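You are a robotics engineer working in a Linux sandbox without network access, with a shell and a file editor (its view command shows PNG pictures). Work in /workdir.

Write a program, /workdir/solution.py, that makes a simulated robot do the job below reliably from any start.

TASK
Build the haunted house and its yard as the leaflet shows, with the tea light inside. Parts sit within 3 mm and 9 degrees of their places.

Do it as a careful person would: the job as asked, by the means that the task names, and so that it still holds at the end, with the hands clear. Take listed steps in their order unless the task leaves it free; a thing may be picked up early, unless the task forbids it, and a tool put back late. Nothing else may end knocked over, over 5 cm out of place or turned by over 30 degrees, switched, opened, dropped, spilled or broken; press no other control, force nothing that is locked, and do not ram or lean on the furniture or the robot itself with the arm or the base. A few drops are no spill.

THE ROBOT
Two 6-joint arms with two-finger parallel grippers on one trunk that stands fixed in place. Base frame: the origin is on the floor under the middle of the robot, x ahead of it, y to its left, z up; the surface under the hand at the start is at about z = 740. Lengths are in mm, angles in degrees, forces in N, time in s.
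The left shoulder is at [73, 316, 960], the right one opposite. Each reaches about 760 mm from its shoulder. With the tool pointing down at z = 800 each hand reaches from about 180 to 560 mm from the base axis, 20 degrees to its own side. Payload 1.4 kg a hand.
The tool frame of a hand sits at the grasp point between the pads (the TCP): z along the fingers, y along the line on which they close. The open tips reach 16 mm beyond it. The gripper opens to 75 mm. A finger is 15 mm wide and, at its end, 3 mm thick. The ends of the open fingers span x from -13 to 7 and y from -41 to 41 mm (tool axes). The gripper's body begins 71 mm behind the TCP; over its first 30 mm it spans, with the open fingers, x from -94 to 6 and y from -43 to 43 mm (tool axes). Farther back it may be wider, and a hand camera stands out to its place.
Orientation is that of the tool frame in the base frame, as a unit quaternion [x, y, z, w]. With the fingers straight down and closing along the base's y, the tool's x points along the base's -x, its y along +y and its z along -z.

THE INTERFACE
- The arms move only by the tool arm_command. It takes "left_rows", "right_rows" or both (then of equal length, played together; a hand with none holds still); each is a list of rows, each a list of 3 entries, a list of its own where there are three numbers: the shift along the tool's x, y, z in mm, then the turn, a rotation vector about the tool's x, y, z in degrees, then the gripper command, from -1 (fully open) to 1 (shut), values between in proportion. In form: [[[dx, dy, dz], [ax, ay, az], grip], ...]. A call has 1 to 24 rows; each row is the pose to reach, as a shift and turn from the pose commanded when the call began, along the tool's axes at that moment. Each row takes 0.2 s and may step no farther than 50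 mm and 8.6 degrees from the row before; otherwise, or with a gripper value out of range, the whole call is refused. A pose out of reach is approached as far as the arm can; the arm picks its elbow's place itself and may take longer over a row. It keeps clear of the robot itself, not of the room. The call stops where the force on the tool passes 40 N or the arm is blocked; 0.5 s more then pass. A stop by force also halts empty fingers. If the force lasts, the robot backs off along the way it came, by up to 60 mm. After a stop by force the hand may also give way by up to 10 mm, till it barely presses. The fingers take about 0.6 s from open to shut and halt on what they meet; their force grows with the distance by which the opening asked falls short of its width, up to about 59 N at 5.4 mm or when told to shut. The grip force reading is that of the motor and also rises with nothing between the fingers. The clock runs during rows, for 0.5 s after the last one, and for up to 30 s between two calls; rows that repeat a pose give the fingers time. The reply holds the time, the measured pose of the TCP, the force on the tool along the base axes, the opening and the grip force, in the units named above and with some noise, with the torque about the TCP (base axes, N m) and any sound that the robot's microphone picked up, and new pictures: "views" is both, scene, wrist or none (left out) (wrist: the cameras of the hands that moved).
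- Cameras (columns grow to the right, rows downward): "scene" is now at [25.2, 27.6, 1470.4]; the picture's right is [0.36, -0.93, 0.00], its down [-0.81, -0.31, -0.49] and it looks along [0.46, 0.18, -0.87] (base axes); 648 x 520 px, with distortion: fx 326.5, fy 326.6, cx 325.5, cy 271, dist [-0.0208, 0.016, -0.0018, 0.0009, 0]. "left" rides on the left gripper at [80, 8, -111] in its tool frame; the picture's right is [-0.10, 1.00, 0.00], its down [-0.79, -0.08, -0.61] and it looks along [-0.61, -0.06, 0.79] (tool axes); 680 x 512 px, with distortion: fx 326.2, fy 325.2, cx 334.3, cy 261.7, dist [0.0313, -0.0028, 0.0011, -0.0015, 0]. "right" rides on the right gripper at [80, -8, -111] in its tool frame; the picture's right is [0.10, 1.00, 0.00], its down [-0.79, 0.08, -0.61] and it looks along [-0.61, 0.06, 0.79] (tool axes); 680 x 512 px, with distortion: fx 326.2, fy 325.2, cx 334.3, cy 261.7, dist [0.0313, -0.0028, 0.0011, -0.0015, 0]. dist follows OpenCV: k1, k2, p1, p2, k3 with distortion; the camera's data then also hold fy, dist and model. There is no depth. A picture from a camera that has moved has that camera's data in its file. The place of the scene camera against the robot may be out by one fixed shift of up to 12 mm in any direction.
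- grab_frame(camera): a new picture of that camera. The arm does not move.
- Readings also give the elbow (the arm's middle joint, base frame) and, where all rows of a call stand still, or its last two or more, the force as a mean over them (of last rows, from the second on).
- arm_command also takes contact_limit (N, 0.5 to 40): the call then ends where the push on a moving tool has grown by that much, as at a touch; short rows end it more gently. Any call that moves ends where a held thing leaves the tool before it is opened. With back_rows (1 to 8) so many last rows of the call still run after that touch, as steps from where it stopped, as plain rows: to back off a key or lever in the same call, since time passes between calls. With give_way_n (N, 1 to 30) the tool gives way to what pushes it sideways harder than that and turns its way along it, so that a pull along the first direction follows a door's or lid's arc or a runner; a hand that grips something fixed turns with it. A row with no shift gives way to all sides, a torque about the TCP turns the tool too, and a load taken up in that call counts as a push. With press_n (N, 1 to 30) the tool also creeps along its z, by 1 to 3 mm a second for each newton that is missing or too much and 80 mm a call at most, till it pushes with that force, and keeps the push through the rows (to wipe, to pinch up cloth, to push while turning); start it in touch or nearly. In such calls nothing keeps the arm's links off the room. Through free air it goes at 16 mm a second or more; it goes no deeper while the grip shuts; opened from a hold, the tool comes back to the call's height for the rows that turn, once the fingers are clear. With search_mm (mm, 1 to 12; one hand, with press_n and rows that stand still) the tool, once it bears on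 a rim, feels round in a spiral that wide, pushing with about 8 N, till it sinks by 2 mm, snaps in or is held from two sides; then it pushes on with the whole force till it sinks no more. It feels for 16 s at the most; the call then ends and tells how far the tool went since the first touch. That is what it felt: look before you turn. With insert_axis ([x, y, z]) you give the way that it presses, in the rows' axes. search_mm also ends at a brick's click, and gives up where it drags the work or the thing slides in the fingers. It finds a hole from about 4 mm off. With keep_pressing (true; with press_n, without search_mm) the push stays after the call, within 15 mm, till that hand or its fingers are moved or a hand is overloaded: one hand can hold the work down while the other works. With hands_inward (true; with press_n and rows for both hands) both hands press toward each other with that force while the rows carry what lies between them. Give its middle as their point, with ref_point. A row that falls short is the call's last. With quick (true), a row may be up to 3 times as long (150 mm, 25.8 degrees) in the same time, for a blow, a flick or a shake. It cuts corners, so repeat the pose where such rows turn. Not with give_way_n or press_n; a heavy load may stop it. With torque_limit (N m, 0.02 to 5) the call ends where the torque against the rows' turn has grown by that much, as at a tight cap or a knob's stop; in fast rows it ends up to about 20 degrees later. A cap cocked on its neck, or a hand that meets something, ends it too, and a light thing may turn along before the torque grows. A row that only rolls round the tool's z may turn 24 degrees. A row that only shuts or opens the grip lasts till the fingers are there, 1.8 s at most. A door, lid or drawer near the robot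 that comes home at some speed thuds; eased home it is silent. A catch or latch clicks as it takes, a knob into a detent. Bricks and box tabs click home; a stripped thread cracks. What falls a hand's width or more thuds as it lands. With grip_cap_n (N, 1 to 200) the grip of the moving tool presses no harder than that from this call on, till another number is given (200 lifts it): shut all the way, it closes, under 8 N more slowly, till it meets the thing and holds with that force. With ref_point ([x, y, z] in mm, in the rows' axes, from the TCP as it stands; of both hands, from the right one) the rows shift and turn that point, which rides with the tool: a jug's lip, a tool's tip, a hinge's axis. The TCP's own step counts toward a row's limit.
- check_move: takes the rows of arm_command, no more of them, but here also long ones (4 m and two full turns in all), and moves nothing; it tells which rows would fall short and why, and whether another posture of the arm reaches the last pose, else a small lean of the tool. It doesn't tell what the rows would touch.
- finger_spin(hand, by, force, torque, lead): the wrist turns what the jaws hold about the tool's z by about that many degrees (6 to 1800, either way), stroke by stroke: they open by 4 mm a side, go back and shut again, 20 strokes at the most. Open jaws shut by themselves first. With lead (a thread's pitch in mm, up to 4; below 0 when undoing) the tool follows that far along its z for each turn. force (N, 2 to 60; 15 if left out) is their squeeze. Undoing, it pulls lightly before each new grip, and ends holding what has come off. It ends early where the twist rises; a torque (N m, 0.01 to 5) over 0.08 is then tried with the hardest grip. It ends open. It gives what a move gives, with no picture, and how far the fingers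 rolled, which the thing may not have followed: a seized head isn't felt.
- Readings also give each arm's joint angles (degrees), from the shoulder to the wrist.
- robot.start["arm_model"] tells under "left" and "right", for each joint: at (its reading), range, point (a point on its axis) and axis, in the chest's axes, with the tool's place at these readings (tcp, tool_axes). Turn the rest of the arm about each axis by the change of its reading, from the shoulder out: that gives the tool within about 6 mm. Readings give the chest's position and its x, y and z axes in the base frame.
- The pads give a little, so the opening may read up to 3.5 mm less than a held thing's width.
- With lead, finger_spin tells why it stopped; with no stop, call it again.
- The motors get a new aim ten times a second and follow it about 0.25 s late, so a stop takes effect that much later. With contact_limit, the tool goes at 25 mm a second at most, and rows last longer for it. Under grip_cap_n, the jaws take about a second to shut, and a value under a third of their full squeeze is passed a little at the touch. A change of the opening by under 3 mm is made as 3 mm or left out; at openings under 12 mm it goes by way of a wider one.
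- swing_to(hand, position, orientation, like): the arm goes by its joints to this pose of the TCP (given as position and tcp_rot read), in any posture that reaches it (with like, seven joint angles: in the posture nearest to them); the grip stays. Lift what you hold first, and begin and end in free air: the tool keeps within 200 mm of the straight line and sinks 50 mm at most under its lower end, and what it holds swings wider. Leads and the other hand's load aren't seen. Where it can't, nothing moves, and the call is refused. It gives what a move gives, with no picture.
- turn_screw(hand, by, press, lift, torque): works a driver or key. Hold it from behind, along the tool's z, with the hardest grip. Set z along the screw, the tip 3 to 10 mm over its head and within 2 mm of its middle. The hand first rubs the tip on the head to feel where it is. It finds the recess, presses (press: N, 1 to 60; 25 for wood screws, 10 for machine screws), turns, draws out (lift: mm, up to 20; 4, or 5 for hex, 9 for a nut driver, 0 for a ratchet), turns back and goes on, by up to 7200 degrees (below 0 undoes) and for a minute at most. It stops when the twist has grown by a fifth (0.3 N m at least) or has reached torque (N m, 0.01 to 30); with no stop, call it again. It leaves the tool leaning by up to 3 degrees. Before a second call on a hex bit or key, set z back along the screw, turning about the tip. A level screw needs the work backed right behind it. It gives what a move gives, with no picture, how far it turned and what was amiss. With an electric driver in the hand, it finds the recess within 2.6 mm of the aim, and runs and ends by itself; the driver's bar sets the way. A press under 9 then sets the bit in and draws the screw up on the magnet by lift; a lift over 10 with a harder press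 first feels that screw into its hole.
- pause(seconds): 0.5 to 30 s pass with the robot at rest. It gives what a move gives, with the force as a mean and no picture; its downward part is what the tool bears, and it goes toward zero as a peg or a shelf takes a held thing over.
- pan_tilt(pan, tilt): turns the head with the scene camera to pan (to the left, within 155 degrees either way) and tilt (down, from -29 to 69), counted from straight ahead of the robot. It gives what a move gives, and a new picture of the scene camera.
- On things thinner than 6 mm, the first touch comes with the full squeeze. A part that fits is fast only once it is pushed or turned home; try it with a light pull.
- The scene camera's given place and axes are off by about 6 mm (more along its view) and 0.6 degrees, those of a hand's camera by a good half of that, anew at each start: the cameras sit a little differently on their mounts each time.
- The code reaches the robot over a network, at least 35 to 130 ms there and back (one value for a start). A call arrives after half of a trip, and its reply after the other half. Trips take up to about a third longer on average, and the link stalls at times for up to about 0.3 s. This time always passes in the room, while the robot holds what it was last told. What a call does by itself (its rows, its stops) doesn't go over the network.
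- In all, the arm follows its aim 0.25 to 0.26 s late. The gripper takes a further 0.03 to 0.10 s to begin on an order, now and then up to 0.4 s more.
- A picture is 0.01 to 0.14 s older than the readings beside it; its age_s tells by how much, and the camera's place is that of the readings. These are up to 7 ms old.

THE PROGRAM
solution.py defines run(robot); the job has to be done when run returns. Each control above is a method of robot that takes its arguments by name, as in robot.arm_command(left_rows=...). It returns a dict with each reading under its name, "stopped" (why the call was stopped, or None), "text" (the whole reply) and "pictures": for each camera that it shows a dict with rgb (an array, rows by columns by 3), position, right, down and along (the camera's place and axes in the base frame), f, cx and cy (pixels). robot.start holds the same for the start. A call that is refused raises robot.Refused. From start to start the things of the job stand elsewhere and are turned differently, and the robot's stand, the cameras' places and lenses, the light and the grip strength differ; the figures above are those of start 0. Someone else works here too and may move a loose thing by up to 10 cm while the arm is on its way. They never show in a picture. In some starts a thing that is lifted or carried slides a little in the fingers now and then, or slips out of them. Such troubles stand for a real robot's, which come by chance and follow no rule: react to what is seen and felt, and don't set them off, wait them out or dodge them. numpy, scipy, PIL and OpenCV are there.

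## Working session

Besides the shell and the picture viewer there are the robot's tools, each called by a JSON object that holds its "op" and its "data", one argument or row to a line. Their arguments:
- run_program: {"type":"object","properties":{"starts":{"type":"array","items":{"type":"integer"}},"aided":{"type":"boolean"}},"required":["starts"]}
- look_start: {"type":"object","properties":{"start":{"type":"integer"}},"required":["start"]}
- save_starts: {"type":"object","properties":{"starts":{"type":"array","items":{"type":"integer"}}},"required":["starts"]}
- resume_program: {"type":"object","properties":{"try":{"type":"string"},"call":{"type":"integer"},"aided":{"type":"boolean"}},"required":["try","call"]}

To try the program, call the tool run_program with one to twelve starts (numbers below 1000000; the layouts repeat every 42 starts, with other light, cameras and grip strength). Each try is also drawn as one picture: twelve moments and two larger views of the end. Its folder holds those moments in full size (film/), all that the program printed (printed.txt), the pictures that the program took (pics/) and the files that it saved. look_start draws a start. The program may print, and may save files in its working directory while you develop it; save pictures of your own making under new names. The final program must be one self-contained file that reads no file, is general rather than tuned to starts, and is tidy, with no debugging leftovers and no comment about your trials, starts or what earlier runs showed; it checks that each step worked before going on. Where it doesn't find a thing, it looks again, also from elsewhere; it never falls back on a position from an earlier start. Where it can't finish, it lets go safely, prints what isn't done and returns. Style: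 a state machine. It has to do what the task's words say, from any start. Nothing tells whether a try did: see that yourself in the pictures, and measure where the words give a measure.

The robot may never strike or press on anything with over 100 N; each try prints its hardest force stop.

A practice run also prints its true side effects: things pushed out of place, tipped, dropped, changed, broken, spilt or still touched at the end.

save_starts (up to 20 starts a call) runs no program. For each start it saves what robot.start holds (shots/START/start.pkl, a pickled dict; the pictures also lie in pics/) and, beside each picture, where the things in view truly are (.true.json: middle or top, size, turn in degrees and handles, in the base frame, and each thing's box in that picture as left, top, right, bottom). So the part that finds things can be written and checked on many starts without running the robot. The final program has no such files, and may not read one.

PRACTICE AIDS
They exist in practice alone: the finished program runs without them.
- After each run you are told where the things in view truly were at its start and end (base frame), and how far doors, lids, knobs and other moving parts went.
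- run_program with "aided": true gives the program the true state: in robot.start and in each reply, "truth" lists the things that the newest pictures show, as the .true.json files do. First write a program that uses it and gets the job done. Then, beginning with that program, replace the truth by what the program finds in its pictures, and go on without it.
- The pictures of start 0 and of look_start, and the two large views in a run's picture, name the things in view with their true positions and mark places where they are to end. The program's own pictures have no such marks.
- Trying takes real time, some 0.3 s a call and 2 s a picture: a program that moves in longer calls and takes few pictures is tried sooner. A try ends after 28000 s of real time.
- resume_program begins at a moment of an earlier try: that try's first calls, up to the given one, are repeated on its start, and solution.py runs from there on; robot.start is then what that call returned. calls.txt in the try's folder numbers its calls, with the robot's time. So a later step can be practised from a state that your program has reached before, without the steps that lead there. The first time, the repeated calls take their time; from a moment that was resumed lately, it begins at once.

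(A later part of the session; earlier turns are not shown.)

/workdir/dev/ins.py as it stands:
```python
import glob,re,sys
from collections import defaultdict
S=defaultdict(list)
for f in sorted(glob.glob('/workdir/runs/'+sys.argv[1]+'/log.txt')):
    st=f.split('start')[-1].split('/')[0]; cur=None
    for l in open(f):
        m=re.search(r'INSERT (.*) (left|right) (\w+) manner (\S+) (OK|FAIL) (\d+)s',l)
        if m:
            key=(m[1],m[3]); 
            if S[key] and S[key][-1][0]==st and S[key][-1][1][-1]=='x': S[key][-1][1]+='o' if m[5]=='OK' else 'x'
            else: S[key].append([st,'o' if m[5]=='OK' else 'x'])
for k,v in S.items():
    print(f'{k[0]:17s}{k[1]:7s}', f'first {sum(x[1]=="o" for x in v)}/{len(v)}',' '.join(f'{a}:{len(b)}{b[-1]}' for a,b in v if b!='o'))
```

{"op": "run_program", "data": {
  "starts": [449,452,453,454,455,459,460,480,491,469,473,476]
}}

```text
start 449: the program ran to its end; ended at 1197 s after 801 calls; force stops 0; side effects: none; picture: runs/036_start449/film.png
truly, at the start (base frame, mm): yard base middle [491.0, 109.0, 746.0], turned -95.0 degrees; side wall middle [375.0, 459.0, 783.0], turned -91.0 degrees; side wall middle [372.0, 323.0, 783.0], turned -91.0 degrees; window gable middle [532.0, 320.0, 805.0], turned -91.0 degrees; door gable middle [535.0, 456.0, 805.0], turned -91.0 degrees; chimney ridge middle [310.0, 447.0, 775.0], turned -91.0 degrees; bat cutout middle [307.0, 313.0, 765.0], turned -91.0 degrees; forked tree middle [450.0, 450.0, 800.0], turned -91.0 degrees; tall tree middle [447.0, 330.0, 805.0], turned -91.0 degrees; gravestone cutout middle [456.0, -74.0, 768.0], turned -90.0 degrees; gravestone cutout middle [455.0, -209.0, 768.0], turned -90.0 degrees; ghost cutout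 middle [455.0, -144.0, 777.0], turned -90.0 degrees; yard pumpkin middle [454.0, -277.0, 770.0], turned -90.0 degrees; picket fence middle [526.0, -120.0, 767.0], turned -90.0 degrees; picket fence middle [525.0, -240.0, 767.0], turned -90.0 degrees; roof board middle [300.0, -100.0, 763.0], turned 100.0 degrees
truly, at the end (base frame, mm): yard base middle [490.0, 110.0, 746.0], turned -95.0 degrees; side wall middle [539.0, 183.0, 783.0], turned 175.0 degrees; side wall middle [531.0, 99.0, 783.0], turned -5.0 degrees; window gable middle [577.0, 137.0, 806.0], turned -95.0 degrees; door gable middle [493.0, 145.0, 806.0], turned -95.0 degrees; chimney ridge middle [525.0, 142.0, 875.0], turned -5.0 degrees; bat cutout middle [473.0, 147.0, 880.0], turned -95.0 degrees; forked tree middle [539.0, 31.0, 800.0], turned -95.0 degrees; tall tree middle [539.0, 31.0, 813.0], turned -5.0 degrees; gravestone cutout middle [468.0, 63.0, 768.0], turned -95.0 degrees; gravestone cutout middle [464.0, 19.0, 768.0], turned -95.0 degrees; ghost cutout middle [446.0, 199.0, 777.0], turned -95.0 degrees; yard pumpkin middle [430.0, 93.0, 770.0], turned -95.0 degrees; picket fence middle [401.0, 187.0, 768.0], turned -95.0 degrees; picket fence middle [389.0, 48.0, 768.0], turned -95.0 degrees; roof board middle [531.0, 101.0, 848.0], turned -95.0 degrees
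1197 The haunted house and its yard are built.

start 452: the program ran to its end; ended at 961 s after 636 calls; force stops 0; side effects: none; picture: runs/036_start452/film.png
truly, at the start (base frame, mm): yard base middle [454.0, 108.0, 746.0], turned -91.0 degrees; side wall middle [383.0, 463.0, 783.0], turned -91.0 degrees; side wall middle [381.0, 327.0, 783.0], turned -91.0 degrees; window gable middle [541.0, 324.0, 805.0], turned -91.0 degrees; door gable middle [543.0, 460.0, 805.0], turned -91.0 degrees; chimney ridge middle [318.0, 451.0, 775.0], turned -91.0 degrees; bat cutout middle [315.0, 317.0, 765.0], turned -91.0 degrees; forked tree middle [458.0, 454.0, 800.0], turned -91.0 degrees; tall tree middle [456.0, 334.0, 805.0], turned -91.0 degrees; gravestone cutout middle [441.0, -62.0, 768.0], turned -91.0 degrees; gravestone cutout middle [439.0, -197.0, 768.0], turned -91.0 degrees; ghost cutout middle [440.0, -132.0, 777.0], turned -91.0 degrees; yard pumpkin middle [438.0, -265.0, 770.0], turned -91.0 degrees; picket fence middle [511.0, -108.0, 767.0], turned -91.0 degrees; picket fence middle [509.0, -228.0, 767.0], turned -91.0 degrees; roof board middle [336.0, -53.0, 763.0], turned 5.0 degrees
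truly, at the end (base frame, mm): yard base middle [453.0, 108.0, 746.0], turned -91.0 degrees; side wall middle [496.0, 184.0, 783.0], turned -1.0 degrees; side wall middle [495.0, 100.0, 783.0], turned -1.0 degrees; window gable middle [537.0, 142.0, 806.0], turned -91.0 degrees; door gable middle [453.0, 143.0, 806.0], turned -91.0 degrees; chimney ridge middle [486.0, 142.0, 875.0], turned -1.0 degrees; bat cutout middle [433.0, 143.0, 880.0], turned -91.0 degrees; forked tree middle [507.0, 33.0, 800.0], turned -91.0 degrees; tall tree middle [507.0, 33.0, 813.0], turned -1.0 degrees; gravestone cutout middle [434.0, 60.0, 768.0], turned -91.0 degrees; gravestone cutout middle [434.0, 16.0, 768.0], turned -91.0 degrees; ghost cutout middle [402.0, 193.0, 777.0], turned -91.0 degrees; yard pumpkin middle [394.0, 86.0, 770.0], turned -91.0 degrees; picket fence middle [358.0, 179.0, 768.0], turned -91.0 degrees; picket fence middle [356.0, 39.0, 768.0], turned -91.0 degrees; roof board middle [495.0, 102.0, 848.0], turned -91.0 degrees
961 The haunted house and its yard are built.

start 453: the program ran to its end; ended at 1051 s after 719 calls; force stops 0; side effects: none; picture: runs/036_start453/film.png
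truly, at the start (base frame, mm): yard base middle [488.0, 5.0, 746.0], turned -91.0 degrees; side wall middle [428.0, 352.0, 783.0], turned -88.0 degrees; side wall middle [433.0, 216.0, 783.0], turned -88.0 degrees; window gable middle [593.0, 223.0, 805.0], turned -88.0 degrees; door gable middle [588.0, 359.0, 805.0], turned -88.0 degrees; chimney ridge middle [364.0, 336.0, 775.0], turned -88.0 degrees; bat cutout middle [369.0, 202.0, 765.0], turned -88.0 degrees; forked tree middle [503.0, 347.0, 800.0], turned -88.0 degrees; tall tree middle [508.0, 227.0, 805.0], turned -88.0 degrees; gravestone cutout middle [524.0, -168.0, 768.0], turned -90.0 degrees; gravestone cutout middle [523.0, -303.0, 768.0], turned -90.0 degrees; ghost cutout middle [524.0, -238.0, 777.0], turned -90.0 degrees; yard pumpkin middle [523.0, -371.0, 770.0], turned -90.0 degrees; picket fence middle [594.0, -213.0, 767.0], turned -90.0 degrees; picket fence middle [593.0, -333.0, 767.0], turned -90.0 degrees; roof board middle [401.0, -176.0, 763.0], turned -96.0 degrees
truly, at the end (base frame, mm): yard base middle [486.0, 5.0, 746.0], turned -91.0 degrees; side wall middle [530.0, 81.0, 783.0], turned -1.0 degrees; side wall middle [528.0, -3.0, 783.0], turned -1.0 degrees; window gable middle [571.0, 38.0, 806.0], turned -91.0 degrees; door gable middle [487.0, 40.0, 806.0], turned 89.0 degrees; chimney ridge middle [520.0, 39.0, 875.0], turned -1.0 degrees; bat cutout middle [467.0, 41.0, 880.0], turned -91.0 degrees; forked tree middle [540.0, -70.0, 800.0], turned -91.0 degrees; tall tree middle [540.0, -70.0, 813.0], turned -1.0 degrees; gravestone cutout middle [467.0, -43.0, 768.0], turned -91.0 degrees; gravestone cutout middle [466.0, -87.0, 768.0], turned -91.0 degrees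; ghost cutout middle [436.0, 91.0, 777.0], turned -91.0 degrees; yard pumpkin middle [428.0, -16.0, 770.0], turned -91.0 degrees; picket fence middle [392.0, 77.0, 768.0], turned -91.0 degrees; picket fence middle [389.0, -63.0, 768.0], turned -91.0 degrees; roof board middle [529.0, -1.0, 848.0], turned -91.0 degrees
1051 The haunted house and its yard are built.

start 454: the program ran to its end; ended at 986 s after 675 calls; force stops 0; side effects: none; picture: runs/036_start454/film.png
truly, at the start (base frame, mm): yard base middle [471.0, 51.0, 746.0], turned -92.0 degrees; side wall middle [382.0, 400.0, 783.0], turned -86.0 degrees; side wall middle [391.0, 264.0, 783.0], turned -86.0 degrees; window gable middle [551.0, 275.0, 805.0], turned -86.0 degrees; door gable middle [542.0, 411.0, 805.0], turned -86.0 degrees; chimney ridge middle [318.0, 382.0, 775.0], turned -86.0 degrees; bat cutout middle [327.0, 248.0, 765.0], turned -86.0 degrees; forked tree middle [458.0, 397.0, 800.0], turned -86.0 degrees; tall tree middle [466.0, 277.0, 805.0], turned -86.0 degrees; gravestone cutout middle [442.0, -108.0, 768.0], turned -90.0 degrees; gravestone cutout middle [442.0, -243.0, 768.0], turned -90.0 degrees; ghost cutout middle [442.0, -178.0, 777.0], turned -90.0 degrees; yard pumpkin middle [442.0, -311.0, 770.0], turned -90.0 degrees; picket fence middle [512.0, -153.0, 767.0], turned -90.0 degrees; picket fence middle [512.0, -273.0, 767.0], turned -90.0 degrees; roof board middle [342.0, -138.0, 763.0], turned -90.0 degrees
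truly, at the end (base frame, mm): yard base middle [468.0, 51.0, 746.0], turned -92.0 degrees; side wall middle [512.0, 127.0, 783.0], turned -2.0 degrees; side wall middle [509.0, 43.0, 783.0], turned -2.0 degrees; window gable middle [552.0, 83.0, 806.0], turned -92.0 degrees; door gable middle [469.0, 86.0, 806.0], turned -92.0 degrees; chimney ridge middle [501.0, 85.0, 875.0], turned -2.0 degrees; bat cutout middle [449.0, 87.0, 880.0], turned -92.0 degrees; forked tree middle [520.0, -25.0, 800.0], turned -92.0 degrees; tall tree middle [520.0, -25.0, 813.0], turned -2.0 degrees; gravestone cutout middle [448.0, 3.0, 768.0], turned -92.0 degrees; gravestone cutout middle [447.0, -41.0, 768.0], turned -92.0 degrees; ghost cutout middle [418.0, 137.0, 777.0], turned -92.0 degrees; yard pumpkin middle [409.0, 30.0, 770.0], turned -92.0 degrees; picket fence middle [374.0, 124.0, 768.0], turned -92.0 degrees; picket fence middle [369.0, -16.0, 768.0], turned -92.0 degrees; roof board middle [512.0, 125.0, 848.0], turned 88.0 degrees
986 The haunted house and its yard are built.

start 455: the program ran to its end; ended at 883 s after 556 calls; force stops 0; side effects: none; picture: runs/036_start455/film.png
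truly, at the start (base frame, mm): yard base middle [410.0, 11.0, 746.0], turned -81.0 degrees; side wall middle [314.0, 365.0, 783.0], turned -90.0 degrees; side wall middle [314.0, 229.0, 783.0], turned -90.0 degrees; window gable middle [474.0, 229.0, 805.0], turned -90.0 degrees; door gable middle [474.0, 365.0, 805.0], turned -90.0 degrees; chimney ridge middle [249.0, 352.0, 775.0], turned -90.0 degrees; bat cutout middle [249.0, 217.0, 765.0], turned -90.0 degrees; forked tree middle [389.0, 357.0, 800.0], turned -90.0 degrees; tall tree middle [389.0, 237.0, 805.0], turned -90.0 degrees; gravestone cutout middle [427.0, -174.0, 768.0], turned -91.0 degrees; gravestone cutout middle [425.0, -309.0, 768.0], turned -91.0 degrees; ghost cutout middle [426.0, -244.0, 777.0], turned -91.0 degrees; yard pumpkin middle [424.0, -377.0, 770.0], turned -91.0 degrees; picket fence middle [496.0, -220.0, 767.0], turned -91.0 degrees; picket fence middle [495.0, -340.0, 767.0], turned -91.0 degrees; roof board middle [326.0, -203.0, 763.0], turned -91.0 degrees
truly, at the end (base frame, mm): yard base middle [409.0, 11.0, 746.0], turned -81.0 degrees; side wall middle [438.0, 94.0, 783.0], turned 9.0 degrees; side wall middle [451.0, 11.0, 783.0], turned 9.0 degrees; window gable middle [486.0, 59.0, 806.0], turned -81.0 degrees; door gable middle [403.0, 46.0, 806.0], turned -81.0 degrees; chimney ridge middle [435.0, 51.0, 875.0], turned 9.0 degrees; bat cutout middle [383.0, 43.0, 880.0], turned -81.0 degrees; forked tree middle [475.0, -53.0, 800.0], turned -81.0 degrees; tall tree middle [475.0, -53.0, 813.0], turned 10.0 degrees; gravestone cutout middle [398.0, -39.0, 768.0], turned -81.0 degrees; gravestone cutout middle [406.0, -83.0, 768.0], turned -81.0 degrees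; ghost cutout middle [344.0, 87.0, 777.0], turned -81.0 degrees; yard pumpkin middle [355.0, -20.0, 770.0], turned -81.0 degrees; picket fence middle [303.0, 65.0, 768.0], turned -81.0 degrees; picket fence middle [325.0, -74.0, 768.0], turned -81.0 degrees; roof board middle [438.0, 92.0, 848.0], turned 99.0 degrees
883 The haunted house and its yard are built.

start 459: the program ran to its end; ended at 987 s after 623 calls; force stops 0; side effects: none; picture: runs/036_start459/film.png
truly, at the start (base frame, mm): yard base middle [458.0, 12.0, 746.0], turned -89.0 degrees; side wall middle [363.0, 345.0, 783.0], turned -91.0 degrees; side wall middle [362.0, 209.0, 783.0], turned -91.0 degrees; window gable middle [522.0, 207.0, 805.0], turned -91.0 degrees; door gable middle [523.0, 343.0, 805.0], turned -91.0 degrees; chimney ridge middle [298.0, 332.0, 775.0], turned -91.0 degrees; bat cutout middle [297.0, 197.0, 765.0], turned -91.0 degrees; forked tree middle [438.0, 336.0, 800.0], turned -91.0 degrees; tall tree middle [437.0, 216.0, 805.0], turned -91.0 degrees; gravestone cutout middle [471.0, -160.0, 768.0], turned -96.0 degrees; gravestone cutout middle [457.0, -294.0, 768.0], turned -96.0 degrees; ghost cutout middle [464.0, -230.0, 777.0], turned -96.0 degrees; yard pumpkin middle [450.0, -362.0, 770.0], turned -96.0 degrees; picket fence middle [536.0, -212.0, 767.0], turned -96.0 degrees; picket fence middle [524.0, -331.0, 767.0], turned -96.0 degrees; roof board middle [314.0, -151.0, 763.0], turned -138.0 degrees
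truly, at the end (base frame, mm): yard base middle [457.0, 11.0, 746.0], turned -89.0 degrees; side wall middle [498.0, 89.0, 783.0], turned 1.0 degrees; side wall middle [499.0, 5.0, 783.0], turned 1.0 degrees; window gable middle [540.0, 48.0, 806.0], turned -89.0 degrees; door gable middle [456.0, 46.0, 806.0], turned -89.0 degrees; chimney ridge middle [489.0, 47.0, 875.0], turned 1.0 degrees; bat cutout middle [436.0, 46.0, 880.0], turned -89.0 degrees; forked tree middle [513.0, -62.0, 800.0], turned -89.0 degrees; tall tree middle [513.0, -62.0, 813.0], turned 1.0 degrees; gravestone cutout middle [440.0, -37.0, 768.0], turned -89.0 degrees; gravestone cutout middle [440.0, -81.0, 768.0], turned -89.0 degrees; ghost cutout middle [404.0, 96.0, 777.0], turned -89.0 degrees; yard pumpkin middle [399.0, -12.0, 770.0], turned -89.0 degrees; picket fence middle [360.0, 80.0, 768.0], turned -89.0 degrees; picket fence middle [362.0, -60.0, 768.0], turned -89.0 degrees; roof board middle [499.0, 7.0, 848.0], turned -89.0 degrees
986 The haunted house and its yard are built.

start 460: the program ran to its end; ended at 1102 s after 719 calls; force stops 0; side effects: none; picture: runs/036_start460/film.png
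truly, at the start (base frame, mm): yard base middle [443.0, 22.0, 746.0], turned -91.0 degrees; side wall middle [377.0, 356.0, 783.0], turned -89.0 degrees; side wall middle [380.0, 220.0, 783.0], turned -89.0 degrees; window gable middle [540.0, 223.0, 805.0], turned -89.0 degrees; door gable middle [537.0, 359.0, 805.0], turned -89.0 degrees; chimney ridge middle [312.0, 341.0, 775.0], turned -89.0 degrees; bat cutout middle [315.0, 207.0, 765.0], turned -89.0 degrees; forked tree middle [452.0, 350.0, 800.0], turned -89.0 degrees; tall tree middle [454.0, 230.0, 805.0], turned -89.0 degrees; gravestone cutout middle [465.0, -170.0, 768.0], turned -90.0 degrees; gravestone cutout middle [466.0, -305.0, 768.0], turned -90.0 degrees; ghost cutout middle [466.0, -240.0, 777.0], turned -90.0 degrees; yard pumpkin middle [466.0, -373.0, 770.0], turned -90.0 degrees; picket fence middle [536.0, -215.0, 767.0], turned -90.0 degrees; picket fence middle [536.0, -335.0, 767.0], turned -90.0 degrees; roof board middle [345.0, -176.0, 763.0], turned -56.0 degrees
truly, at the end (base frame, mm): yard base middle [442.0, 21.0, 746.0], turned -91.0 degrees; side wall middle [486.0, 98.0, 783.0], turned -1.0 degrees; side wall middle [484.0, 14.0, 783.0], turned -1.0 degrees; window gable middle [527.0, 55.0, 806.0], turned -91.0 degrees; door gable middle [443.0, 57.0, 806.0], turned -91.0 degrees; chimney ridge middle [475.0, 56.0, 875.0], turned -1.0 degrees; bat cutout middle [422.0, 57.0, 880.0], turned -92.0 degrees; forked tree middle [495.0, -54.0, 800.0], turned -91.0 degrees; tall tree middle [495.0, -54.0, 813.0], turned -1.0 degrees; gravestone cutout middle [423.0, -26.0, 768.0], turned -91.0 degrees; gravestone cutout middle [422.0, -70.0, 768.0], turned -91.0 degrees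; ghost cutout middle [392.0, 108.0, 777.0], turned -92.0 degrees; yard pumpkin middle [383.0, 1.0, 770.0], turned -91.0 degrees; picket fence middle [347.0, 94.0, 768.0], turned -91.0 degrees; picket fence middle [344.0, -46.0, 768.0], turned -91.0 degrees; roof board middle [483.0, 15.0, 848.0], turned -91.0 degrees
122 fit: the tea light does not go in
1102 The haunted house and its yard are built.

start 480: the program ran to its end; ended at 1141 s after 681 calls; force stops 0; side effects: none; picture: runs/036_start480/film.png
truly, at the start (base frame, mm): yard base middle [465.0, 15.0, 746.0], turned 10.0 degrees; side wall middle [430.0, 353.0, 783.0], turned -90.0 degrees; side wall middle [430.0, 217.0, 783.0], turned -90.0 degrees; window gable middle [590.0, 217.0, 805.0], turned -90.0 degrees; door gable middle [590.0, 353.0, 805.0], turned -90.0 degrees; chimney ridge middle [365.0, 339.0, 775.0], turned -90.0 degrees; bat cutout middle [365.0, 205.0, 765.0], turned -90.0 degrees; forked tree middle [505.0, 345.0, 800.0], turned -90.0 degrees; tall tree middle [505.0, 225.0, 805.0], turned -90.0 degrees; gravestone cutout middle [521.0, -161.0, 768.0], turned -89.0 degrees; gravestone cutout middle [523.0, -296.0, 768.0], turned -89.0 degrees; ghost cutout middle [522.0, -231.0, 777.0], turned -89.0 degrees; yard pumpkin middle [524.0, -364.0, 770.0], turned -89.0 degrees; picket fence middle [592.0, -205.0, 767.0], turned -89.0 degrees; picket fence middle [594.0, -325.0, 767.0], turned -89.0 degrees; roof board middle [422.0, -193.0, 763.0], turned -89.0 degrees
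truly, at the end (base frame, mm): yard base middle [411.0, 14.0, 746.0], turned 10.0 degrees; side wall middle [328.0, 41.0, 783.0], turned 101.0 degrees; side wall middle [410.0, 56.0, 783.0], turned 101.0 degrees; window gable middle [361.0, 90.0, 806.0], turned 10.0 degrees; door gable middle [377.0, 7.0, 806.0], turned 10.0 degrees; chimney ridge middle [371.0, 39.0, 875.0], turned 101.0 degrees; bat cutout middle [380.0, -12.0, 880.0], turned 10.0 degrees; forked tree middle [474.0, 81.0, 800.0], turned 10.0 degrees; tall tree middle [474.0, 81.0, 813.0], turned 100.0 degrees; gravestone cutout middle [461.0, 5.0, 768.0], turned 10.0 degrees; gravestone cutout middle [505.0, 13.0, 768.0], turned 11.0 degrees; ghost cutout middle [337.0, -53.0, 777.0], turned 10.0 degrees; yard pumpkin middle [443.0, -39.0, 770.0], turned 11.0 degrees; picket fence middle [360.0, -94.0, 768.0], turned 10.0 degrees; picket fence middle [497.0, -68.0, 768.0], turned 10.0 degrees; roof board middle [409.0, 56.0, 848.0], turned 10.0 degrees
88 pick: the tea light is not where it was
353 pick: the left rack is not where it was
456 pick: the hand is held up at the door gable
469 pick: the hand is held up at the door gable
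1141 The haunted house and its yard are built.

start 491: the program ran to its end; ended at 1122 s after 782 calls; force stops 0; side effects: none; picture: runs/036_start491/film.png
truly, at the start (base frame, mm): yard base middle [491.0, 109.0, 746.0], turned -95.0 degrees; side wall middle [375.0, 459.0, 783.0], turned -91.0 degrees; side wall middle [372.0, 323.0, 783.0], turned -91.0 degrees; window gable middle [532.0, 320.0, 805.0], turned -91.0 degrees; door gable middle [535.0, 456.0, 805.0], turned -91.0 degrees; chimney ridge middle [310.0, 447.0, 775.0], turned -91.0 degrees; bat cutout middle [307.0, 313.0, 765.0], turned -91.0 degrees; forked tree middle [450.0, 450.0, 800.0], turned -91.0 degrees; tall tree middle [447.0, 330.0, 805.0], turned -91.0 degrees; gravestone cutout middle [456.0, -74.0, 768.0], turned -90.0 degrees; gravestone cutout middle [455.0, -209.0, 768.0], turned -90.0 degrees; ghost cutout middle [455.0, -144.0, 777.0], turned -90.0 degrees; yard pumpkin middle [454.0, -277.0, 770.0], turned -90.0 degrees; picket fence middle [526.0, -120.0, 767.0], turned -90.0 degrees; picket fence middle [525.0, -240.0, 767.0], turned -90.0 degrees; roof board middle [300.0, -100.0, 763.0], turned 100.0 degrees
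truly, at the end (base frame, mm): yard base middle [493.0, 109.0, 746.0], turned -96.0 degrees; side wall middle [542.0, 181.0, 783.0], turned 174.0 degrees; side wall middle [534.0, 98.0, 783.0], turned -6.0 degrees; window gable middle [580.0, 135.0, 806.0], turned -96.0 degrees; door gable middle [496.0, 144.0, 806.0], turned -96.0 degrees; chimney ridge middle [528.0, 140.0, 875.0], turned -6.0 degrees; bat cutout middle [476.0, 146.0, 880.0], turned -93.0 degrees; forked tree middle [540.0, 30.0, 800.0], turned -96.0 degrees; tall tree middle [540.0, 30.0, 813.0], turned -6.0 degrees; gravestone cutout middle [470.0, 63.0, 768.0], turned -96.0 degrees; gravestone cutout middle [466.0, 19.0, 768.0], turned -96.0 degrees; ghost cutout middle [449.0, 199.0, 777.0], turned -96.0 degrees; yard pumpkin middle [433.0, 92.0, 770.0], turned -96.0 degrees; picket fence middle [404.0, 188.0, 768.0], turned -96.0 degrees; picket fence middle [390.0, 48.0, 768.0], turned -96.0 degrees; roof board middle [533.0, 99.0, 848.0], turned -96.0 degrees
1122 The haunted house and its yard are built.

start 469: the program ran to its end; ended at 945 s after 590 calls; force stops 0; side effects: none; picture: runs/036_start469/film.png
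truly, at the start (base frame, mm): yard base middle [406.0, -34.0, 746.0], turned -88.0 degrees; side wall middle [333.0, 312.0, 783.0], turned -89.0 degrees; side wall middle [336.0, 176.0, 783.0], turned -89.0 degrees; window gable middle [496.0, 180.0, 805.0], turned -89.0 degrees; door gable middle [493.0, 316.0, 805.0], turned -89.0 degrees; chimney ridge middle [268.0, 297.0, 775.0], turned -89.0 degrees; bat cutout middle [271.0, 162.0, 765.0], turned -89.0 degrees; forked tree middle [408.0, 306.0, 800.0], turned -89.0 degrees; tall tree middle [411.0, 186.0, 805.0], turned -89.0 degrees; gravestone cutout middle [403.0, -204.0, 768.0], turned -88.0 degrees; gravestone cutout middle [409.0, -339.0, 768.0], turned -88.0 degrees; ghost cutout middle [406.0, -274.0, 777.0], turned -88.0 degrees; yard pumpkin middle [412.0, -407.0, 770.0], turned -88.0 degrees; picket fence middle [475.0, -246.0, 767.0], turned -88.0 degrees; picket fence middle [480.0, -366.0, 767.0], turned -88.0 degrees; roof board middle [294.0, -205.0, 763.0], turned -162.0 degrees
truly, at the end (base frame, mm): yard base middle [405.0, -34.0, 746.0], turned -88.0 degrees; side wall middle [444.0, 44.0, 783.0], turned 3.0 degrees; side wall middle [447.0, -39.0, 783.0], turned 3.0 degrees; window gable middle [487.0, 4.0, 806.0], turned -87.0 degrees; door gable middle [403.0, 1.0, 806.0], turned -87.0 degrees; chimney ridge middle [436.0, 2.0, 875.0], turned 3.0 degrees; bat cutout middle [384.0, 0.0, 880.0], turned -87.0 degrees; forked tree middle [463.0, -106.0, 800.0], turned -88.0 degrees; tall tree middle [463.0, -106.0, 813.0], turned 3.0 degrees; gravestone cutout middle [389.0, -83.0, 768.0], turned -88.0 degrees; gravestone cutout middle [391.0, -127.0, 768.0], turned -88.0 degrees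; ghost cutout middle [349.0, 48.0, 777.0], turned -87.0 degrees; yard pumpkin middle [348.0, -59.0, 770.0], turned -88.0 degrees; picket fence middle [306.0, 32.0, 768.0], turned -88.0 degrees; picket fence middle [312.0, -108.0, 768.0], turned -87.0 degrees; roof board middle [447.0, -38.0, 848.0], turned -87.0 degrees
945 The haunted house and its yard are built.

start 473: the program ran to its end; ended at 1031 s after 646 calls; force stops 0; side effects: none; picture: runs/036_start473/film.png
truly, at the start (base frame, mm): yard base middle [500.0, 45.0, 746.0], turned 10.0 degrees; side wall middle [430.0, 403.0, 783.0], turned -90.0 degrees; side wall middle [430.0, 267.0, 783.0], turned -90.0 degrees; window gable middle [590.0, 267.0, 805.0], turned -90.0 degrees; door gable middle [590.0, 403.0, 805.0], turned -90.0 degrees; chimney ridge middle [365.0, 389.0, 775.0], turned -90.0 degrees; bat cutout middle [365.0, 255.0, 765.0], turned -90.0 degrees; forked tree middle [505.0, 395.0, 800.0], turned -90.0 degrees; tall tree middle [505.0, 275.0, 805.0], turned -90.0 degrees; gravestone cutout middle [499.0, -127.0, 768.0], turned -90.0 degrees; gravestone cutout middle [499.0, -262.0, 768.0], turned -90.0 degrees; ghost cutout middle [499.0, -197.0, 777.0], turned -90.0 degrees; yard pumpkin middle [498.0, -330.0, 770.0], turned -90.0 degrees; picket fence middle [569.0, -173.0, 767.0], turned -90.0 degrees; picket fence middle [568.0, -293.0, 767.0], turned -90.0 degrees; roof board middle [396.0, -122.0, 763.0], turned 61.0 degrees
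truly, at the end (base frame, mm): yard base middle [389.0, 43.0, 746.0], turned 20.0 degrees; side wall middle [302.0, 57.0, 783.0], turned 110.0 degrees; side wall middle [381.0, 85.0, 783.0], turned 110.0 degrees; window gable middle [327.0, 110.0, 806.0], turned 20.0 degrees; door gable middle [356.0, 31.0, 806.0], turned 20.0 degrees; chimney ridge middle [345.0, 62.0, 875.0], turned 110.0 degrees; bat cutout middle [363.0, 12.0, 880.0], turned 20.0 degrees; forked tree middle [440.0, 119.0, 800.0], turned 20.0 degrees; tall tree middle [440.0, 119.0, 813.0], turned 110.0 degrees; gravestone cutout middle [440.0, 42.0, 768.0], turned 19.0 degrees; gravestone cutout middle [481.0, 57.0, 768.0], turned 20.0 degrees; ghost cutout middle [326.0, -35.0, 777.0], turned 20.0 degrees; yard pumpkin middle [429.0, -4.0, 770.0], turned 20.0 degrees; picket fence middle [355.0, -71.0, 768.0], turned 20.0 degrees; picket fence middle [487.0, -24.0, 768.0], turned 20.0 degrees; roof board middle [380.0, 84.0, 848.0], turned 20.0 degrees
1031 The haunted house and its yard are built.

start 476: the program ran to its end; ended at 1104 s after 668 calls; force stops 0; side effects: none; picture: runs/036_start476/film.png
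truly, at the start (base frame, mm): yard base middle [586.0, -40.0, 746.0], turned -89.0 degrees; side wall middle [485.0, 299.0, 783.0], turned -88.0 degrees; side wall middle [489.0, 163.0, 783.0], turned -88.0 degrees; window gable middle [649.0, 168.0, 805.0], turned -88.0 degrees; door gable middle [645.0, 304.0, 805.0], turned -88.0 degrees; chimney ridge middle [420.0, 284.0, 775.0], turned -88.0 degrees; bat cutout middle [424.0, 149.0, 765.0], turned -88.0 degrees; forked tree middle [560.0, 294.0, 800.0], turned -88.0 degrees; tall tree middle [564.0, 174.0, 805.0], turned -88.0 degrees; gravestone cutout middle [547.0, -211.0, 768.0], turned -91.0 degrees; ghost cutout middle [546.0, -281.0, 777.0], turned -91.0 degrees; yard pumpkin middle [544.0, -414.0, 770.0], turned -91.0 degrees; picket fence middle [616.0, -257.0, 767.0], turned -91.0 degrees; roof board middle [405.0, -195.0, 763.0], turned 154.0 degrees; roof board middle [394.0, -340.0, 763.0], turned 80.0 degrees; battery tea light middle [385.0, -433.0, 771.0], turned -19.0 degrees
truly, at the end (base frame, mm): yard base middle [469.0, -39.0, 746.0], turned -79.0 degrees; side wall middle [496.0, 45.0, 783.0], turned 11.0 degrees; side wall middle [512.0, -38.0, 783.0], turned 11.0 degrees; window gable middle [545.0, 12.0, 806.0], turned -79.0 degrees; door gable middle [462.0, -4.0, 806.0], turned -79.0 degrees; chimney ridge middle [494.0, 2.0, 875.0], turned 11.0 degrees; bat cutout middle [443.0, -8.0, 880.0], turned -79.0 degrees; forked tree middle [537.0, -101.0, 800.0], turned -79.0 degrees; tall tree middle [537.0, -101.0, 813.0], turned 11.0 degrees; gravestone cutout middle [460.0, -90.0, 768.0], turned -79.0 degrees; gravestone cutout middle [469.0, -133.0, 768.0], turned -79.0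 degrees; ghost cutout middle [402.0, 35.0, 777.0], turned -79.0 degrees; yard pumpkin middle [416.0, -72.0, 770.0], turned -79.0 degrees; picket fence middle [361.0, 12.0, 768.0], turned -79.0 degrees; picket fence middle [388.0, -126.0, 768.0], turned -79.0 degrees; roof board middle [495.0, 43.0, 848.0], turned 101.0 degrees
1104 The haunted house and its yard are built.
```

```bash
cd /workdir/dev; ./lg 036_start480 -g 'PRINT|hop|INSERT|ARRANGE' | head -40 | cut -c1-150; echo; ./lg 036_start460 0 130 | cut -c1-170 | head -70; python3 ins.py '036_*' | tail -30
```

```text
48#26 ARRANGE tea light cpu 14
48#26 hop tea light right grasp 14 cost 20.0 to stop base [-55.0 -62.0]
88#31 PRINT pick: the tea light is not where it was
99#37 ARRANGE tea light cpu 53
99#37 hop tea light right grasp 6 cost 20.2 to stop base [-55.0 -62.0]
125#51 INSERT tea light right flat manner 0 OK 4s
137#58 ARRANGE tea light cpu 59
167#74 ARRANGE tea light cpu 69
223#91 ARRANGE tea light cpu 101
223#91 hop tea light right grasp 15 cost 3.4 to place
261#112 INSERT tea light right recess manner 1 OK 8s
266#117 hop left wall left grasp 15 cost 0.0 to place
303#142 INSERT left wall left slot manner 1 OK 12s
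308#147 hop right wall left grasp 15 cost 0.0 to place
344#172 INSERT right wall left slot manner 1 OK 11s
349#177 hop window gable left grasp 40 cost 2.2 to place
353#179 PRINT pick: the left rack is not where it was
363#183 hop window gable left grasp 42 cost 3.2 to place
398#205 INSERT window gable left lap manner 0 OK 10s
403#210 ARRANGE door gable cpu 147
435#223 hop door gable left grasp 44 cost 0.4 to place
456#233 PRINT pick: the hand is held up at the door gable
456#234 hop door gable left grasp 14 cost 1.5 to place
469#243 PRINT pick: the hand is held up at the door gable
469#244 hop door gable left grasp 42 cost 1.7 to place
509#271 INSERT door gable left lap manner 0 OK 15s
515#276 hop ridge left grasp 14 cost 1.1 to place
550#296 INSERT ridge left lap manner 0 OK 6s
556#301 hop left roof board right grasp 8 cost 1.0 to place
608#337 INSERT left roof board right pegs manner 1 OK 25s
614#342 hop right roof board left grasp 0 cost 2.9 to place
663#368 INSERT right roof board left pegs manner 1 OK 12s
668#372 hop bat left grasp 42 cost 1.7 to place
706#397 INSERT bat left lap manner 0 OK 10s
710#401 hop forked tree left grasp 44 cost 0.2 to place
749#427 INSERT forked tree left slot manner 1 OK 10s
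754#431 hop tall tree left grasp 47 cost 1.3 to place
800#456 INSERT tall tree left lap manner 0 OK 12s
805#460 hop left gravestone right grasp 14 cost 11.3 to stop base [-70.0 -96.0]
839#481 INSERT left gravestone right slot manner -1 OK 10s

0#0 SURVEY tea light cpu 0
6#3 CALIBRATE tea light cpu 4
36#20 EXAMINE tea light cpu 8
46#26 ARRANGE tea light cpu 11
46#26 PLAN tea light cpu 15
46#26 hop tea light right grasp 23 cost 3.5 to place
46#26 PICK tea light cpu 17
62#33 drawn tea light True
62#33 CARRY tea light cpu 17
68#34 FIT tea light cpu 18
77#44 l tea light: NO sh 0.49 am 15 su 0 d [0.1 -0.2 -0.0 -0.1 -0.5 -0.1]
77#44 GLANCE land tea light aim [0.0 -2.0] read [-2.7 -2.4 -6.6] seen [-2.6 -3.5 -6.6] state [-2.7 3.3 4.3 8.9 0.4 0.1]
82#49 l tea light: NO sh 0.49 am 15 su 1 d [-0.3 -0.2 -0.3 -0.2 -0.1 0.1]
82#49 GLANCE land tea light aim [1.2 -1.0] read [-0.4 -0.9 -6.9] seen [-0.7 -1.7 -7.2] state [-0.7 1.5 3.7 8.8 0.5 -0.0]
86#52 l tea light: NO sh 0.48 am 11 su 0 d [-0.1 -0.2 -0.3 -0.2 -0.1 0.0]
86#52 GLANCE press_home tea light aim [1.2 -1.0] read [-3.5 4.0 -11.0] seen [-3.6 4.6 -10.9] state [-3.5 -4.6 -2.8 0.2 0.7 -0.1]
86#52 INSERT tea light right recess manner -1 FAIL 15s
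89#54 drawn tea light True
90#56 l tea light: NO sh 0.29 am 15 su 0 d [0.1 0.2 -0.4 -0.3 0.1 0.0]
95#62 GLANCE land tea light aim [1.2 -1.0] read [0.7 -1.2 -4.8] seen [0.5 -1.8 -4.7] state [0.4 1.6 6.1 8.7 0.1 0.2]
99#65 GLANCE press_home tea light aim [1.2 -1.0] read [-4.7 5.1 -11.3] seen [-4.3 5.6 -11.1] state [-4.2 -5.6 -3.1 -0.0 0.8 -0.3]
99#65 INSERT tea light right recess manner -1 FAIL 8s
102#67 drawn tea light True
106#70 l tea light: NO sh 0.19 am 12 su 0 d [-0.2 -0.1 0.7 0.5 -0.3 -0.0]
113#78 l tea light: NO sh 0.45 am 27 su 1 d [-0.3 -0.1 -1.0 -0.3 0.4 0.1]
113#78 GLANCE land tea light aim [1.2 -1.0] read [0.4 -0.9 -4.2] seen [-0.1 -1.2 -4.6] state [-0.1 1.0 6.3 8.8 0.2 0.1]
117#81 l tea light: NO sh 0.30 am 10 su 0 d [-0.0 -0.2 -0.3 -0.1 -0.3 0.0]
117#81 GLANCE press_home tea light aim [1.2 -1.0] read [-4.4 6.5 -11.5] seen [-4.6 7.2 -10.7] state [-4.3 -7.2 -2.6 0.2 0.9 -0.7]
117#81 INSERT tea light right recess manner -1 FAIL 11s
120#83 drawn tea light True
122#84 PRINT fit: the tea light does not go in
122#84 RECOVER tea light cpu 24
122#84 CALIBRATE tea light cpu 24
122#84 EXAMINE tea light cpu 24
129#88 CARRY tea light cpu 27
137#90 FIT tea light cpu 27
148#93 l tea light: NO sh 0.19 am 11 su 3 d [1.6 -0.1 2.2 0.5 -0.6 -0.0]
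151#98 l tea light: NO sh 0.08 am 2 su 0 d [0.2 0.2 -0.0 -0.1 -0.1 -0.0]
151#98 GLANCE land tea light aim [0.0 -2.0] read [-1.0 -2.8 -6.8] seen [-1.4 -2.5 -8.1] state [-1.4 -2.3 2.9 -9.3 0.2 0.1]
155#101 l tea light: NO sh 0.06 am 1 su 0 d [0.3 0.2 -0.1 -0.1 -0.2 -0.1]
155#101 GLANCE press_home tea light aim [0.0 -2.0] read [-4.8 4.8 -8.7] seen [-3.7 5.5 -6.6] state [-3.7 5.5 1.6 -0.7 0.8 0.2]
155#101 INSERT tea light right recess manner 1 FAIL 7s
159#103 drawn tea light True
164#110 GLANCE land tea light aim [0.0 -2.0] read [-0.8 -2.4 -3.5] seen [-1.1 -2.9 -4.1] state [-1.2 -2.7 6.6 -8.1 0.3 -0.2]
168#113 GLANCE press_home tea light aim [0.0 -2.0] read [0.0 0.5 -8.7] seen [-1.0 0.6 -8.2] state [-0.9 0.6 -0.2 -0.1 0.2 0.3]
168#113 INSERT tea light right recess manner 1 OK 8s
168#113 RELEASE tea light cpu 34
173#116 CHECK tea light cpu 34
173#117 offset tea light [0.4 0.9]
173#117 EXAMINE left wall cpu 34
173#118 strayed [] of ['left roof board', 'right roof board']
173#118 PLAN left wall cpu 34
173#118 hop left wall left grasp 12 cost 0.0 to place
173#118 PICK left wall cpu 35
190#127 drawn left wall True
190#127 CARRY left wall cpu 36
201#130 FIT left wall cpu 37
tea light        flat    first 4/4 
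tea light        recess  first 11/12 460:5o
left wall        slot    first 12/12 
right wall       slot    first 12/12 
window gable     slot    first 4/4 
window gable     lap     first 12/12 
door gable       lap     first 12/12 
ridge            slot    first 1/2 449:3o
ridge            lap     first 12/12 
left roof board  flat    first 8/8 
left roof board  pegs    first 9/12 460:2o 473:2o 491:2o
right roof board flat    first 3/3 
right roof board pegs    first 12/12 
bat              lap     first 12/12 
forked tree      slot    first 22/22 
tall tree        lap     first 12/12 
left gravestone  slot    first 14/14 
right gravestone slot    first 13/13 
pumpkin          slot    first 17/19 454:2o 476:2o
ghost            slot    first 17/17 
left fence       slot    first 12/12 
right fence      slot    first 12/12 
```

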